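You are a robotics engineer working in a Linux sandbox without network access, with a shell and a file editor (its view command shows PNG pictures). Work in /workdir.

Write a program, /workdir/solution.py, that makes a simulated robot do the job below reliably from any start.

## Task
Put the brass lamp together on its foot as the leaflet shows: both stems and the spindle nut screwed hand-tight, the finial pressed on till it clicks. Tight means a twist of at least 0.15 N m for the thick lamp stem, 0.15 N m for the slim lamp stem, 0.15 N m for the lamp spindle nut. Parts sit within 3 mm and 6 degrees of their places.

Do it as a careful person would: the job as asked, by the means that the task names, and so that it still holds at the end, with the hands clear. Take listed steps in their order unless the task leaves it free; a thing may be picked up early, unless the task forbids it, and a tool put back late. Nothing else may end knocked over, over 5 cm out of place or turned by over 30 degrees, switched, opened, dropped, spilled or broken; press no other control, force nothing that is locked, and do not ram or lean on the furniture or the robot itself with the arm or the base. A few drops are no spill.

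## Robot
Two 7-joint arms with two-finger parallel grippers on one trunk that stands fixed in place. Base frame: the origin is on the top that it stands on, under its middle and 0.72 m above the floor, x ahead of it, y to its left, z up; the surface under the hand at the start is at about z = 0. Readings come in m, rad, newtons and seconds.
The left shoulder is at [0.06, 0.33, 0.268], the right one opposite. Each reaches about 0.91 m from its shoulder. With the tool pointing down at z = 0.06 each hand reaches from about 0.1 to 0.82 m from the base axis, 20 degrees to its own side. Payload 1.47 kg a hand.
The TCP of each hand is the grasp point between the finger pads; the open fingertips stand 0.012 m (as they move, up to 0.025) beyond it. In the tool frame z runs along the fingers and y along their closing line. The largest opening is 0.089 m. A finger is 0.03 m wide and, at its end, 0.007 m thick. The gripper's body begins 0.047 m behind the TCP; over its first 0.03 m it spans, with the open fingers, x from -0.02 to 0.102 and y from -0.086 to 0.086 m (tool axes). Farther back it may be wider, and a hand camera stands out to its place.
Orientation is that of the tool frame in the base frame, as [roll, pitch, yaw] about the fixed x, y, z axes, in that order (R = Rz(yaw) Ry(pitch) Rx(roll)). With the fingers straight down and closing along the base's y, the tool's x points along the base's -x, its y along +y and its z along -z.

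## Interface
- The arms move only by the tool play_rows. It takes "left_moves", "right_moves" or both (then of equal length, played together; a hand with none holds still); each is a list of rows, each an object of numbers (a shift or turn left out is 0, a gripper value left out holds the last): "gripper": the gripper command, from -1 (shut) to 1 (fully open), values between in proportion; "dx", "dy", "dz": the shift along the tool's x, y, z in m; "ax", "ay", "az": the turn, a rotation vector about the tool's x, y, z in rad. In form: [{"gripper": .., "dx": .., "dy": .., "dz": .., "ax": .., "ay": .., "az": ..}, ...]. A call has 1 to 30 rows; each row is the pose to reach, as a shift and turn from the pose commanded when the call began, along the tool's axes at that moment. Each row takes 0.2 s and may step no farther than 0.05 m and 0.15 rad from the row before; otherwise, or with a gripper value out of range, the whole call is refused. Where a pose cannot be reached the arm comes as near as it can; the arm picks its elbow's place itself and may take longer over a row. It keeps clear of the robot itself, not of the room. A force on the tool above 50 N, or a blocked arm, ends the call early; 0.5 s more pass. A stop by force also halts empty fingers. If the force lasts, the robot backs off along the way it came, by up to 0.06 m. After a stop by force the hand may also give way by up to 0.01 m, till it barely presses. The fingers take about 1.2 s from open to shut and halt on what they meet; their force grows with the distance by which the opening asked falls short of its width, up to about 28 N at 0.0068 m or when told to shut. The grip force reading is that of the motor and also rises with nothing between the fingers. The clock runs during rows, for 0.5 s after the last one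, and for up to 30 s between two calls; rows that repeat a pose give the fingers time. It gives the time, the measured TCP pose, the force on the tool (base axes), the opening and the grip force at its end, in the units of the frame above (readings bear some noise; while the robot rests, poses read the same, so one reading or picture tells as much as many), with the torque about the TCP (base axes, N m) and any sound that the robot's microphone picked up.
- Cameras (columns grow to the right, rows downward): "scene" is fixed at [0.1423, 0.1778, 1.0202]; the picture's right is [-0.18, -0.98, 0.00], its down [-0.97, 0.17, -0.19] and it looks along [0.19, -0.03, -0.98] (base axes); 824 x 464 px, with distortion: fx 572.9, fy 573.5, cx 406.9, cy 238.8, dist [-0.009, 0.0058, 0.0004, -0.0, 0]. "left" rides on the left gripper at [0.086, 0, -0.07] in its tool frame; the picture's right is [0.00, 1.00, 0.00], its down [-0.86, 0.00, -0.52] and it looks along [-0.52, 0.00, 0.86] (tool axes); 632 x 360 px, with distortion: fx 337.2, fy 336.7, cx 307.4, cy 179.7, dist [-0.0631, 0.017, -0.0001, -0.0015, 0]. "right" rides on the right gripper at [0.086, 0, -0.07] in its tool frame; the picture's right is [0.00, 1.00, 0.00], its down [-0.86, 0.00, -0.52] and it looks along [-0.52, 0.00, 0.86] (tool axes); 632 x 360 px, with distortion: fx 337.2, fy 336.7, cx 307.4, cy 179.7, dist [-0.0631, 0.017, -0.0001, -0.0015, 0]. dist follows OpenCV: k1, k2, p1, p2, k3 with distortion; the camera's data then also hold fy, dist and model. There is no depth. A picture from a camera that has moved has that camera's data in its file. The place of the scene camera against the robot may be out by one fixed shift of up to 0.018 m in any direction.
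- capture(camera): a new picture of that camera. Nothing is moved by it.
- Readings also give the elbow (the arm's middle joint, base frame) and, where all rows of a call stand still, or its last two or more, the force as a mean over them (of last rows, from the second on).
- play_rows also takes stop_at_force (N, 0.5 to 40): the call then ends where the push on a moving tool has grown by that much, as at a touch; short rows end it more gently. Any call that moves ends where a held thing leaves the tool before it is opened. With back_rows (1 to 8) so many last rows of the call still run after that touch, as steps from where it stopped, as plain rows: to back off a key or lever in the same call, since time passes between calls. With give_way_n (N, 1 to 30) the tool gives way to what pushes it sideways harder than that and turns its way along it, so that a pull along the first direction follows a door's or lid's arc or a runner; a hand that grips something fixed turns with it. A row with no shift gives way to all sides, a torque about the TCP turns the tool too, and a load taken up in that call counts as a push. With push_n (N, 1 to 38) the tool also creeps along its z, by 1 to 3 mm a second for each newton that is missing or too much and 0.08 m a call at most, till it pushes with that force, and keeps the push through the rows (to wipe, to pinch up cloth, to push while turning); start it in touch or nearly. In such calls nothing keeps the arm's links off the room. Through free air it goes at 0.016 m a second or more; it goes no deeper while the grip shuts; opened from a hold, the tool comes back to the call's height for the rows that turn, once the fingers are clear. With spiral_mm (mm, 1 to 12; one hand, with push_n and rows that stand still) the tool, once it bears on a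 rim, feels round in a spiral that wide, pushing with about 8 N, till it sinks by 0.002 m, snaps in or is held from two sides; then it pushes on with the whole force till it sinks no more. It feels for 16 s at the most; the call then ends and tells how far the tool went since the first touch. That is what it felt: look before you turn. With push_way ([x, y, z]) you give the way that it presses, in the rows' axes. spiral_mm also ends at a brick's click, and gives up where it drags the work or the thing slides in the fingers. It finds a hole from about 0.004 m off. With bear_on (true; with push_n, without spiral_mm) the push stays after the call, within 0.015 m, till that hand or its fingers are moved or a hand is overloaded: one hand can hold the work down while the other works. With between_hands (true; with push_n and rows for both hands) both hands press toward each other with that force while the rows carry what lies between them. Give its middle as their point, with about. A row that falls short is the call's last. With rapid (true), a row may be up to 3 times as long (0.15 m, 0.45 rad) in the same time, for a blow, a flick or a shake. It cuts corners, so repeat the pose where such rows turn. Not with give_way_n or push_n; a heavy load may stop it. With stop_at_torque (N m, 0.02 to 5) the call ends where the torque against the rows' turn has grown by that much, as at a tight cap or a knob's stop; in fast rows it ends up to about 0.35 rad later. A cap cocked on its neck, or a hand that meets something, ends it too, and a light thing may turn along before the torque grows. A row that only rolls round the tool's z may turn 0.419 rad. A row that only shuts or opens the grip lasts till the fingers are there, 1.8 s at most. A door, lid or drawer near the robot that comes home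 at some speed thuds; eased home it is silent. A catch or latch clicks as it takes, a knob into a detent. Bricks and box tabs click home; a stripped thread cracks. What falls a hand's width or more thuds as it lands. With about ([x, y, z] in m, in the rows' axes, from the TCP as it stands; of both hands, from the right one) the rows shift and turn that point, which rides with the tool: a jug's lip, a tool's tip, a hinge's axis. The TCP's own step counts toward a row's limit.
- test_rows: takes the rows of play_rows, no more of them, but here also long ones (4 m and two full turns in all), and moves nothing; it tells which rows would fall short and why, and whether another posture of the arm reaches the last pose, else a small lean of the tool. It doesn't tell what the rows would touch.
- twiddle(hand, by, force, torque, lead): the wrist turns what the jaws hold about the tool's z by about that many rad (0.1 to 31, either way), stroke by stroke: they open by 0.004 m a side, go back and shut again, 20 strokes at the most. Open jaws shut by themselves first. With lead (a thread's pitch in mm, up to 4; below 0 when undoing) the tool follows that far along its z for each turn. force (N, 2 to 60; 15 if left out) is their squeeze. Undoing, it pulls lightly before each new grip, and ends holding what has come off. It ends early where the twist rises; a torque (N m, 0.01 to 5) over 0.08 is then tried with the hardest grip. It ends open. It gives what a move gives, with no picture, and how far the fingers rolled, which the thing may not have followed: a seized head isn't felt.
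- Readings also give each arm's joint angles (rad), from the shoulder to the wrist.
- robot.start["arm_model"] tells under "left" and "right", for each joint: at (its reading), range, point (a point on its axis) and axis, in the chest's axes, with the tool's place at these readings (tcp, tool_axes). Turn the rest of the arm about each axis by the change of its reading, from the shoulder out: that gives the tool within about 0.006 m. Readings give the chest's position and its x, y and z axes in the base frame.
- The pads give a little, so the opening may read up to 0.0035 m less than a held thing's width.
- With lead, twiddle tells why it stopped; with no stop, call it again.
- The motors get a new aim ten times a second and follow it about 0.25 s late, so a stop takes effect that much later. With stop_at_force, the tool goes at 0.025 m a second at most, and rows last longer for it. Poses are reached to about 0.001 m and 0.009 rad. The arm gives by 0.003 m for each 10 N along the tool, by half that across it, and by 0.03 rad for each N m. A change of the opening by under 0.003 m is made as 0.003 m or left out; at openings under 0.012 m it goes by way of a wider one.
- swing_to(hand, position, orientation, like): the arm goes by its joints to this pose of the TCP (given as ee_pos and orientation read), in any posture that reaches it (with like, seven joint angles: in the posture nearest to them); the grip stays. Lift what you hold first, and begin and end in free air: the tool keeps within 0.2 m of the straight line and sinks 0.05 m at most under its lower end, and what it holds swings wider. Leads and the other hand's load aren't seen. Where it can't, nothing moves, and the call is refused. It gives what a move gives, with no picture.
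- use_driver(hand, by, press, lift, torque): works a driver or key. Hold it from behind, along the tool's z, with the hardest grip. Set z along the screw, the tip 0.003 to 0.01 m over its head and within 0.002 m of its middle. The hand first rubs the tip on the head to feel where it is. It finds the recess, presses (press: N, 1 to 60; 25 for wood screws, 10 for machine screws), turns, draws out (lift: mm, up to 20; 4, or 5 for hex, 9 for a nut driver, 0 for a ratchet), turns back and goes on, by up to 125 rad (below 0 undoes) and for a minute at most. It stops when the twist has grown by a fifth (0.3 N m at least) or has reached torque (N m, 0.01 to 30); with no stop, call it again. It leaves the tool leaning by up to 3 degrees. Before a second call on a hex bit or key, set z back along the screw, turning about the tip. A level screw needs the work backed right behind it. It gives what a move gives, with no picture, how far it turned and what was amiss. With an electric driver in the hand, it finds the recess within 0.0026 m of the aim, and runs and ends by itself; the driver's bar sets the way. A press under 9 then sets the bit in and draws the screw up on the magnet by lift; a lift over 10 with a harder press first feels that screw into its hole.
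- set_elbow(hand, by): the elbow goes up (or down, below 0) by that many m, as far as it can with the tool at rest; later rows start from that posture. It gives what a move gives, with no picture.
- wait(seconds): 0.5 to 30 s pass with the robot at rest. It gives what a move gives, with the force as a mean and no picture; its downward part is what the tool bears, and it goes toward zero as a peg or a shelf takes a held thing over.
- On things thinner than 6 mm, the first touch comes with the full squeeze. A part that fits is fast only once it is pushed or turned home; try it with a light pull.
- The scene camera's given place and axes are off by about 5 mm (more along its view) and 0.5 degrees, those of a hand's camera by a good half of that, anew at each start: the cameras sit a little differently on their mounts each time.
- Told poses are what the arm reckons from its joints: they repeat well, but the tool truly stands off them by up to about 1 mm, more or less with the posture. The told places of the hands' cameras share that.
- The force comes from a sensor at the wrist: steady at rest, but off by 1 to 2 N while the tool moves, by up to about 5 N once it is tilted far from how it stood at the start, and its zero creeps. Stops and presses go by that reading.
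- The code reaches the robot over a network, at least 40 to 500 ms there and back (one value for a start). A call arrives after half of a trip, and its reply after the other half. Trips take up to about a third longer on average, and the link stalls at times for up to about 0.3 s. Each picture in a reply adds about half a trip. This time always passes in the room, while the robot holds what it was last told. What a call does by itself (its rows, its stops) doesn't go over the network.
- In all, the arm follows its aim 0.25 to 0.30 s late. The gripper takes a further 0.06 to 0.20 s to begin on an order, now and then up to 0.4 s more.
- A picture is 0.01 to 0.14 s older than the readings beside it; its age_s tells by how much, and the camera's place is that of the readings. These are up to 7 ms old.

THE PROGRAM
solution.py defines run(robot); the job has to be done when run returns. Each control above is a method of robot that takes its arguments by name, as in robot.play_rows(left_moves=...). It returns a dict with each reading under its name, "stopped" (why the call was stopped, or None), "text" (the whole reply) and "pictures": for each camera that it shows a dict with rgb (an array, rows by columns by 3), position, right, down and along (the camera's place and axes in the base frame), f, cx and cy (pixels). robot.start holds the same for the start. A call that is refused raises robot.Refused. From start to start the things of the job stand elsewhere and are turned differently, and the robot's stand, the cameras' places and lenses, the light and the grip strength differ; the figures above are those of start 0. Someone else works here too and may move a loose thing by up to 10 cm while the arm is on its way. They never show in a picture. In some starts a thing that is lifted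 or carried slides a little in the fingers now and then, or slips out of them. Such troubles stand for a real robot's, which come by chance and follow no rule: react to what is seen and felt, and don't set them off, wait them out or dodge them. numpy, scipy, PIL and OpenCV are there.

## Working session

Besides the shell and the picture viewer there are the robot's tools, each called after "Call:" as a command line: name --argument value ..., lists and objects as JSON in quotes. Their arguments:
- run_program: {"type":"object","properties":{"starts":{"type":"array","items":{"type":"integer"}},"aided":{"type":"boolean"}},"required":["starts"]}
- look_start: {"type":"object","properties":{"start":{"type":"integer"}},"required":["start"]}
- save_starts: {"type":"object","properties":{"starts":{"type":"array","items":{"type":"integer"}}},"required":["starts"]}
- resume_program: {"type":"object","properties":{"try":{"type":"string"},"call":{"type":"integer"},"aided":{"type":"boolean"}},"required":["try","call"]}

Start 0 reads:
time_s: 0.0
left_ee_pos: [0.3357, 0.4883, 0.3588]
left_orientation: [-3.141, 0.0, 3.14]
left_contact_force: [0.0, 0.0, 0.0]
left_wrist_torque: [0.0, 0.0, 0.0]
left_gripper_width: 0.0887
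left_grasp_force: 0.1
left_joint angles: [-0.911, -0.562, 0.276, 2.157, 0.147, 1.531, 2.457]
left_elbow: [0.0021, 0.2321, 0.543]
right_ee_pos: [0.3898, 0.0341, 0.3182]
right_orientation: [3.14, 0.001, -3.141]
right_contact_force: [0.0, 0.0, 0.0]
right_wrist_torque: [0.0, 0.0, 0.0]
right_gripper_width: 0.0887
right_grasp_force: 0.2
right_joint angles: [0.749, 0.04, 0.087, 1.737, -0.003, 1.363, -2.304]
right_elbow: [0.104, -0.2828, 0.5589]
chest position: [0.0001, 0.0001, 0.2679]
chest axes: [[1.0, -0.0002, 0.0], [0.0002, 1.0, 0.0], [0.0, 0.0, 1.0]]
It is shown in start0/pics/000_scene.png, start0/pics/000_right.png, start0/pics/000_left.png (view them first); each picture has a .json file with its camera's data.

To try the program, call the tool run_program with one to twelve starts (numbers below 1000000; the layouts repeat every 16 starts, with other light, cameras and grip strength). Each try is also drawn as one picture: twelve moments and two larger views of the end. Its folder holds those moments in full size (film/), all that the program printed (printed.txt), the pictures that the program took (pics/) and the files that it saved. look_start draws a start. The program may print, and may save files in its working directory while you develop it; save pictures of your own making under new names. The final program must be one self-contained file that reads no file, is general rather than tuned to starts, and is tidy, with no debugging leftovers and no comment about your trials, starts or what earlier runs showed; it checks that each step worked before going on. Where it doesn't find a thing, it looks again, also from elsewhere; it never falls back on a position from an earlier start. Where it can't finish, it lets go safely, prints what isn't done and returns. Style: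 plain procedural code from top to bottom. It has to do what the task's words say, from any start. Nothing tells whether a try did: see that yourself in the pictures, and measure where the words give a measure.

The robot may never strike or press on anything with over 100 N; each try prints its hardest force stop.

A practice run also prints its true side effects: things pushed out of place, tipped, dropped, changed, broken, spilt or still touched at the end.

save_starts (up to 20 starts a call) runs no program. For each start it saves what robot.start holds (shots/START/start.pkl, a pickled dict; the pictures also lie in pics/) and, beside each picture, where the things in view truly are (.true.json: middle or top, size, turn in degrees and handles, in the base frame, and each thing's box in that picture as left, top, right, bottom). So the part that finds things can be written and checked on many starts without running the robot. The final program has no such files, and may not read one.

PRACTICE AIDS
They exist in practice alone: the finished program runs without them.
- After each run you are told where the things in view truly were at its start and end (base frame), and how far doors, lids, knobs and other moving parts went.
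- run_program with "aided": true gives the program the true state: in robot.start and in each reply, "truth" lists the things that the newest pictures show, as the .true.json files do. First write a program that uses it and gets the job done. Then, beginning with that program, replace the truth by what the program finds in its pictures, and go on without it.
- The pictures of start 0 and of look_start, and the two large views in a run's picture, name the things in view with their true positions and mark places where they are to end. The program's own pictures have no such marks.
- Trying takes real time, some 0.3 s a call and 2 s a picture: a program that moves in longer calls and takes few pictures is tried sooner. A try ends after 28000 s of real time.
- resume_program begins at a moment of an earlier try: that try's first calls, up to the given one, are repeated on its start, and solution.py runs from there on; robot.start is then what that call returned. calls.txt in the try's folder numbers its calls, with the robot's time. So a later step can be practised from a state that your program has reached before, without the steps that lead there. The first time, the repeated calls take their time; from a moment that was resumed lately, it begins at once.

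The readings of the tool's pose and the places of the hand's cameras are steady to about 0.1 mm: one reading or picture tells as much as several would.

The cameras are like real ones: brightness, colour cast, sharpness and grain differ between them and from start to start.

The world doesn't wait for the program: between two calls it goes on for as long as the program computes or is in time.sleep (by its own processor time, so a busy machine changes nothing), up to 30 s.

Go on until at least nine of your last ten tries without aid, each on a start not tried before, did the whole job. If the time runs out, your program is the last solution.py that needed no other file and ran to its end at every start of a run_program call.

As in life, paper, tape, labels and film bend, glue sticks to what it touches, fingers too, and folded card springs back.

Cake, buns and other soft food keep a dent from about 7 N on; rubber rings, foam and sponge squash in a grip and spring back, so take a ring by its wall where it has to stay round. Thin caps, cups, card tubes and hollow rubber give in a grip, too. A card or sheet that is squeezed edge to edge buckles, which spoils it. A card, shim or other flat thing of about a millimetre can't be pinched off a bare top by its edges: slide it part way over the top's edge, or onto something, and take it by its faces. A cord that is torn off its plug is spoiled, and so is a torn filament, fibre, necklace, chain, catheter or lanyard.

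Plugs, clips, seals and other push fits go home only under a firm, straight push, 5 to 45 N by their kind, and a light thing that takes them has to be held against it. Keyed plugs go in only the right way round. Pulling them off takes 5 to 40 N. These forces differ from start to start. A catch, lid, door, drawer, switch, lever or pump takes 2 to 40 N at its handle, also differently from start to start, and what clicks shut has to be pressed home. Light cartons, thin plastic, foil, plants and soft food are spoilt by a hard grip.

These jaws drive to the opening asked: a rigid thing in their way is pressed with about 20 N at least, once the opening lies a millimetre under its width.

```bash
cd /workdir; ls -laR . | head -50; nproc; free -g; python3 -c "import numpy, scipy, cv2, PIL; print(numpy.__version__, scipy.__version__, cv2.__version__, PIL.__version__)"
```

```text
.:
total 16
drwxr-xr-x  4 agent agent 4096 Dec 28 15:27 .
drwxr-xr-x 22 root  root  4096 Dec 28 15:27 ..
drwxr-xr-x  2 agent agent 4096 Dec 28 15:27 pics
drwxr-xr-x  3 agent agent 4096 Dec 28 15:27 start0

./pics:
total 8
drwxr-xr-x 2 agent agent 4096 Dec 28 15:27 .
drwxr-xr-x 4 agent agent 4096 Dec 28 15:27 ..

./start0:
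total 12
drwxr-xr-x 3 agent agent 4096 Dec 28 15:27 .
drwxr-xr-x 4 agent agent 4096 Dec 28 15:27 ..
drwxr-xr-x 2 agent agent 4096 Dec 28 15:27 pics

./start0/pics:
total 1092
drwxr-xr-x 2 agent agent   4096 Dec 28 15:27 .
drwxr-xr-x 3 agent agent   4096 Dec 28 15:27 ..
-rw-r--r-- 1 agent agent    276 Jan  1  1970 000_left.json
-rw-r--r-- 1 agent agent 322961 Jan  1  1970 000_left.png
-rw-r--r-- 1 agent agent    273 Jan  1  1970 000_right.json
-rw-r--r-- 1 agent agent 280057 Jan  1  1970 000_right.png
-rw-r--r-- 1 agent agent    271 Jan  1  1970 000_scene.json
-rw-r--r-- 1 agent agent 490662 Jan  1  1970 000_scene.png
2
               total        used        free      shared  buff/cache   available
Mem:               3           0           3           0           0           3
Swap:              0           0           0
2.3.5 1.16.1 4.12.0 12.3.0
```

View /workdir/start0/pics/000_scene.png

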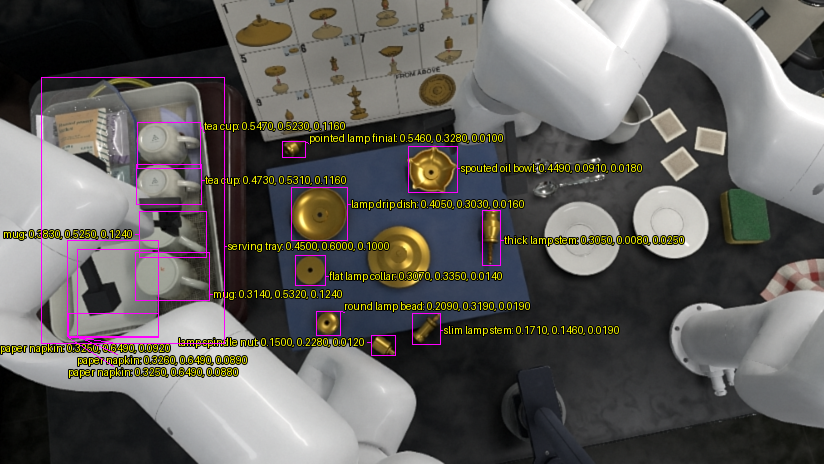

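View /workdir/start0/pics/000_right.png

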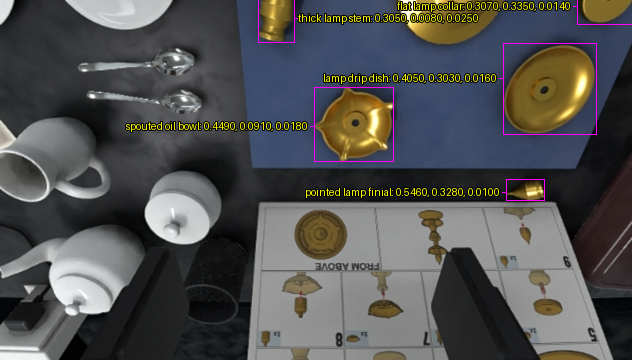

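View /workdir/start0/pics/000_left.png

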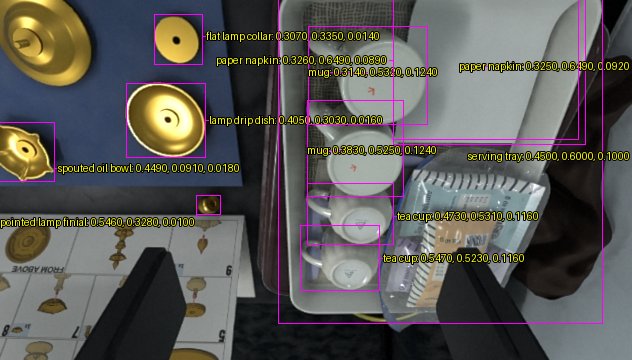

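Call:
save_starts --starts '[0,1,2,3,4,5,6,7,8,9,10,11,12,13,14,15]'

```text
shots/0: start.pkl, pics/000_scene.true.json, pics/000_right.true.json, pics/000_left.true.json
shots/1: start.pkl, pics/000_scene.true.json, pics/000_right.true.json, pics/000_left.true.json
shots/2: start.pkl, pics/000_scene.true.json, pics/000_right.true.json, pics/000_left.true.json
shots/3: start.pkl, pics/000_scene.true.json, pics/000_right.true.json, pics/000_left.true.json
shots/4: start.pkl, pics/000_scene.true.json, pics/000_right.true.json, pics/000_left.true.json
shots/5: start.pkl, pics/000_scene.true.json, pics/000_right.true.json, pics/000_left.true.json
shots/6: start.pkl, pics/000_scene.true.json, pics/000_right.true.json, pics/000_left.true.json
shots/7: start.pkl, pics/000_scene.true.json, pics/000_right.true.json, pics/000_left.true.json
shots/8: start.pkl, pics/000_scene.true.json, pics/000_right.true.json, pics/000_left.true.json
shots/9: start.pkl, pics/000_scene.true.json, pics/000_right.true.json, pics/000_left.true.json
shots/10: start.pkl, pics/000_scene.true.json, pics/000_right.true.json, pics/000_left.true.json
shots/11: start.pkl, pics/000_scene.true.json, pics/000_right.true.json, pics/000_left.true.json
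shots/12: start.pkl, pics/000_scene.true.json, pics/000_right.true.json, pics/000_left.true.json
shots/13: start.pkl, pics/000_scene.true.json, pics/000_right.true.json, pics/000_left.true.json
shots/14: start.pkl, pics/000_scene.true.json, pics/000_right.true.json, pics/000_left.true.json
shots/15: start.pkl, pics/000_scene.true.json, pics/000_right.true.json, pics/000_left.true.json
```

```bash
cd /workdir; cat start0/pics/*.json; ls -R shots | head -40
```

```text
{"position": [0.2502, 0.4901, 0.4291], "right": [0.0045, 1.0, -0.0006], "down": [0.8564, -0.0035, 0.5164], "along": [0.5163, -0.0028, -0.8564], "f": 337.2, "cx": 307.4, "cy": 179.7, "fy": 336.7, "dist": [-0.0631, 0.017, -0.0001, -0.0015, 0], "model": "radial", "age_s": 0.024}{"position": [0.3043, 0.0332, 0.3897], "right": [0.0013, 1.0, 0.0014], "down": [0.8559, -0.002, 0.5171], "along": [0.5172, 0.0005, -0.8559], "f": 337.2, "cx": 307.4, "cy": 179.7, "fy": 336.7, "dist": [-0.0631, 0.017, -0.0001, -0.0015, 0], "model": "radial", "age_s": 0.045}{"position": [0.1423, 0.1778, 1.0202], "right": [-0.1771, -0.9842, 0.0], "down": [-0.9661, 0.1738, -0.191], "along": [0.188, -0.0338, -0.9816], "f": 572.9, "cx": 406.9, "cy": 238.8, "fy": 573.5, "dist": [-0.009, 0.0058, 0.0004, -0.0, 0], "model": "radial", "age_s": 0.08}shots:
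0
1
10
11
12
13
14
15
2
3
4
5
6
7
8
9

shots/0:
pics
start.pkl

shots/0/pics:
000_left.json
000_left.png
000_left.true.json
000_right.json
000_right.png
000_right.true.json
000_scene.json
000_scene.png
000_scene.true.json

shots/1:
pics
start.pkl

shots/1/pics:
000_left.json
000_left.png
```

```bash
cd /workdir; cat shots/0/pics/000_scene.true.json; echo; python3 -c "
import pickle
s=pickle.load(open('shots/0/start.pkl','rb'))
for k,v in s.items():
    if k=='pictures':
        for c,p in v.items(): print(c,{a:(b if a!='rgb' else b.shape) for a,b in p.items()})
    else: print(k,repr(v))
"
python3 -c "
import cv2,numpy as np
for g in range(4):
    ims=[cv2.imread(f'shots/{i}/pics/000_scene.png') for i in range(4*g,4*g+4)]
    cv2.imwrite(f'pics/scenes{g}.png',np.vstack([np.hstack(ims[:2]),np.hstack(ims[2:])]))
"
```

```text
{"time_s": 0.0, "things": [{"name": "lamp drip dish", "centre": [0.405, 0.303, 0.016], "size": [0.099, 0.099, 0.014], "yaw": -167.0, "tilt": 0, "foot_top_z": [0.009, 0.023], "box": [291, 187, 347, 240]}, {"name": "round lamp bead", "centre": [0.209, 0.319, 0.019], "size": [0.04, 0.038, 0.02], "yaw": -56.0, "tilt": 0, "foot_top_z": [0.009, 0.029], "box": [316, 311, 340, 335]}, {"name": "flat lamp collar", "centre": [0.307, 0.335, 0.014], "size": [0.052, 0.049, 0.01], "yaw": -90.0, "tilt": 0, "foot_top_z": [0.009, 0.019], "box": [295, 255, 325, 285]}, {"name": "spouted oil bowl", "centre": [0.449, 0.091, 0.018], "size": [0.091, 0.088, 0.018], "yaw": 143.0, "tilt": 0, "foot_top_z": [0.009, 0.027], "box": [408, 146, 457, 192]}, {"name": "thick lamp stem", "centre": [0.305, 0.008, 0.025], "size": [0.033, 0.033, 0.096], "yaw": 76.0, "tilt": 90, "foot_top_z": [0.005, 0.045], "box": [482, 210, 500, 265]}, {"name": "slim lamp stem", "centre": [0.171, 0.146,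 0.019], "size": [0.026, 0.026, 0.057], "yaw": 81.0, "tilt": 76, "foot_top_z": [-0.003, 0.041], "box": [412, 313, 440, 344]}, {"name": "lamp spindle nut", "centre": [0.15, 0.228, 0.012], "size": [0.025, 0.025, 0.04], "yaw": 136.0, "tilt": 90, "foot_top_z": [-0.005, 0.03], "box": [371, 335, 395, 355]}, {"name": "pointed lamp finial", "centre": [0.546, 0.328, 0.01], "size": [0.027, 0.027, 0.044], "yaw": 56.0, "tilt": 115, "foot_top_z": [-0.017, 0.037], "box": [282, 141, 305, 157]}, {"name": "mug", "centre": [0.314, 0.532, 0.124], "size": [0.098, 0.068, 0.08], "yaw": -114.0, "tilt": 180, "foot_top_z": [0.084, 0.164], "handles": [[0.296, 0.491, 0.115]], "box": [135, 252, 209, 300]}, {"name": "mug", "centre": [0.383, 0.525, 0.124], "size": [0.098, 0.068, 0.08], "yaw": -128.0, "tilt": 180, "foot_top_z": [0.084, 0.164], "handles": [[0.355, 0.49, 0.115]], "box": [139, 211, 206, 257]}, {"name": "tea cup", "centre": [0.473, 0.531, 0.116], "size": [0.095, 0.07, 0.064], "yaw": -97.0, "tilt": 180, "foot_top_z": [0.084, 0.148], "handles": [[0.467, 0.487, 0.108]], "box": [136, 164, 201, 204]}, {"name": "paper napkin", "centre": [0.325, 0.649, 0.092], "corners": [[0.404, 0.581, 0.088], [0.404, 0.717, 0.088], [0.257, 0.716, 0.117], [0.254, 0.581, 0.114]], "top_z": 0.117, "own_corners": [[0.257, 0.716, 0.117], [0.254, 0.581, 0.114], [0.404, 0.581, 0.088], [0.404, 0.717, 0.088]], "lies_open": 1.0, "box": [67, 240, 158, 336]}, {"name": "serving tray", "centre": [0.45, 0.6, 0.1], "size": [0.277, 0.478, 0.04], "yaw": -90.0, "tilt": 0, "foot_top_z": [0.08, 0.12], "handles": [[0.218, 0.6, 0.111], [0.682, 0.6, 0.111]], "box": [41, 77, 224, 343]}, {"name": "paper napkin", "centre": [0.326, 0.649, 0.089], "corners": [[0.404, 0.581, 0.086], [0.404, 0.717, 0.086], [0.256, 0.716, 0.113], [0.254, 0.581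, 0.111]], "top_z": 0.113, "own_corners": [[0.256, 0.716, 0.113], [0.254, 0.581, 0.111], [0.404, 0.581, 0.086], [0.404, 0.717, 0.086]], "lies_open": 1.0, "box": [77, 249, 158, 336]}, {"name": "paper napkin", "centre": [0.325, 0.649, 0.088], "corners": [[0.404, 0.582, 0.085], [0.404, 0.718, 0.085], [0.256, 0.717, 0.112], [0.254, 0.581, 0.109]], "top_z": 0.112, "own_corners": [[0.256, 0.717, 0.112], [0.254, 0.581, 0.109], [0.404, 0.582, 0.085], [0.404, 0.718, 0.085]], "lies_open": 0.97, "box": [68, 313, 158, 337]}, {"name": "tea cup", "centre": [0.547, 0.523, 0.116], "size": [0.095, 0.07, 0.064], "yaw": -92.0, "tilt": 180, "foot_top_z": [0.084, 0.148], "handles": [[0.546, 0.479, 0.108]], "box": [137, 122, 200, 168]}]}
stopped None
text 'time_s: 0.0\nleft_ee_pos: [0.3357, 0.4883, 0.3588]\nleft_orientation: [-3.141, 0.0, 3.14]\nleft_contact_force: [0.0, 0.0, 0.0]\nleft_wrist_torque: [0.0, 0.0, 0.0]\nleft_gripper_width: 0.0887\nleft_grasp_force: 0.1\nleft_joint angles: [-0.911, -0.562, 0.276, 2.157, 0.147, 1.531, 2.457]\nleft_elbow: [0.0021, 0.2321, 0.543]\nright_ee_pos: [0.3898, 0.0341, 0.3182]\nright_orientation: [3.14, 0.001, -3.141]\nright_contact_force: [0.0, 0.0, 0.0]\nright_wrist_torque: [0.0, 0.0, 0.0]\nright_gripper_width: 0.0887\nright_grasp_force: 0.2\nright_joint angles: [0.749, 0.04, 0.087, 1.737, -0.003, 1.363, -2.304]\nright_elbow: [0.104, -0.2828, 0.5589]\nchest position: [0.0001, 0.0001, 0.2679]\nchest axes: [[1.0, -0.0002, 0.0], [0.0002, 1.0, 0.0], [0.0, 0.0, 1.0]]'
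time_s 0.0
left_ee_pos [0.3357, 0.4883, 0.3588]
left_orientation [-3.141, 0.0, 3.14]
left_contact_force [0.0, 0.0, 0.0]
left_wrist_torque [0.0, 0.0, 0.0]
left_gripper_width 0.0887
left_grasp_force 0.1
left_joint angles [-0.911, -0.562, 0.276, 2.157, 0.147, 1.531, 2.457]
left_elbow [0.0021, 0.2321, 0.543]
right_ee_pos [0.3898, 0.0341, 0.3182]
right_orientation [3.14, 0.001, -3.141]
right_contact_force [0.0, 0.0, 0.0]
right_wrist_torque [0.0, 0.0, 0.0]
right_gripper_width 0.0887
right_grasp_force 0.2
right_joint angles [0.749, 0.04, 0.087, 1.737, -0.003, 1.363, -2.304]
right_elbow [0.104, -0.2828, 0.5589]
chest position [0.0001, 0.0001, 0.2679]
chest axes [[1.0, -0.0002, 0.0], [0.0002, 1.0, 0.0], [0.0, 0.0, 1.0]]
scene {'position': array([0.1423, 0.1778, 1.0202]), 'right': array([-0.1771, -0.9842,  0.    ]), 'down': array([-0.9661,  0.1738, -0.191 ]), 'along': array([ 0.188 , -0.0338, -0.9816]), 'f': 572.9, 'cx': 406.9, 'cy': 238.8, 'fy': 573.5, 'dist': array([-0.009 ,  0.0058,  0.0004, -0.    ,  0.    ]), 'model': 'radial', 'age_s': 0.08, 'rgb': (464, 824, 3)}
right {'position': array([0.3043, 0.0332, 0.3897]), 'right': array([0.0013, 1.    , 0.0014]), 'down': array([ 0.8559, -0.002 ,  0.5171]), 'along': array([ 5.172e-01,  5.000e-04, -8.559e-01]), 'f': 337.2, 'cx': 307.4, 'cy': 179.7, 'fy': 336.7, 'dist': array([-0.0631,  0.017 , -0.0001, -0.0015,  0.    ]), 'model': 'radial', 'age_s': 0.045, 'rgb': (360, 632, 3)}
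left {'position': array([0.2502, 0.4901, 0.4291]), 'right': array([ 4.5e-03,  1.0e+00, -6.0e-04]), 'down': array([ 0.8564, -0.0035,  0.5164]), 'along': array([ 0.5163, -0.0028, -0.8564]), 'f': 337.2, 'cx': 307.4, 'cy': 179.7, 'fy': 336.7, 'dist': array([-0.0631,  0.017 , -0.0001, -0.0015,  0.    ]), 'model': 'radial', 'age_s': 0.024, 'rgb': (360, 632, 3)}
arm_model {'left': {'at': [-0.91141, -0.56235, 0.27576, 2.1567, 0.14608, 1.53065, 2.45707], 'range': [[-3.05433, 3.05433], [-2.02458, 2.05949], [-3.05433, 3.05433], [-0.05236, 3.15905], [-3.05433, 3.05433], [-1.65806, 3.10669], [-3.05433, 3.05433]], 'point': [[0.06, 0.33, 0.0], [0.06, 0.33, 0.0], [-0.0357, 0.2065, 0.2479], [0.0018, 0.2316, 0.2749], [0.2769, 0.4406, 0.3377], [0.2769, 0.4406, 0.3377], [0.3359, 0.4885, 0.2406]], 'axis': [[0.0, 0.0, -1.0], [-0.7904, 0.6126, 0.0], [0.3266, 0.4214, -0.846], [-0.6194, 0.7715, 0.1452], [-0.7755, -0.6301, 0.0403], [-0.6306, 0.7761, -0.0004], [0.0, 0.0005, 1.0]], 'slides': [False, False, False, False, False, False, False], 'tcp': [0.3359, 0.4884, 0.0908], 'tool_axes': [[-1.0, 0.0021, 0.0], [0.0021, 1.0, -0.0005], [0.0, -0.0005, -1.0]]}, 'right': {'at': [0.74944, 0.03927, 0.08744, 1.73695, -0.00349, 1.36397, -2.30471], 'range': [[-3.05433, 3.05433], [-2.02458, 2.05949], [-3.05433, 3.05433], [-0.05236, 3.15905], [-3.05433, 3.05433], [-1.65806, 3.10669], [-3.05433, 3.05433]], 'point': [[0.06, -0.33, 0.0], [0.06, -0.33, 0.0], [0.0684, -0.3222, 0.2928], [0.1036, -0.2832, 0.2908], [0.3387, -0.0225, 0.2968], [0.3387, -0.0225, 0.2968], [0.3897, 0.0341, 0.2]], 'axis': [[0.0, 0.0, 1.0], [-0.6813, 0.732, 0.0], [0.0288, 0.0268, 0.9992], [-0.7425, 0.6698, 0.0034], [0.6552, 0.7274, -0.2038], [-0.743, 0.6693, 0.0001], [0.001, 0.0012, -1.0]], 'slides': [False, False, False, False, False, False,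 False], 'tcp': [0.3899, 0.0343, 0.0502], 'tool_axes': [[-1.0, -0.0007, -0.001], [-0.0007, 1.0, 0.0012], [0.001, 0.0012, -1.0]]}}
```

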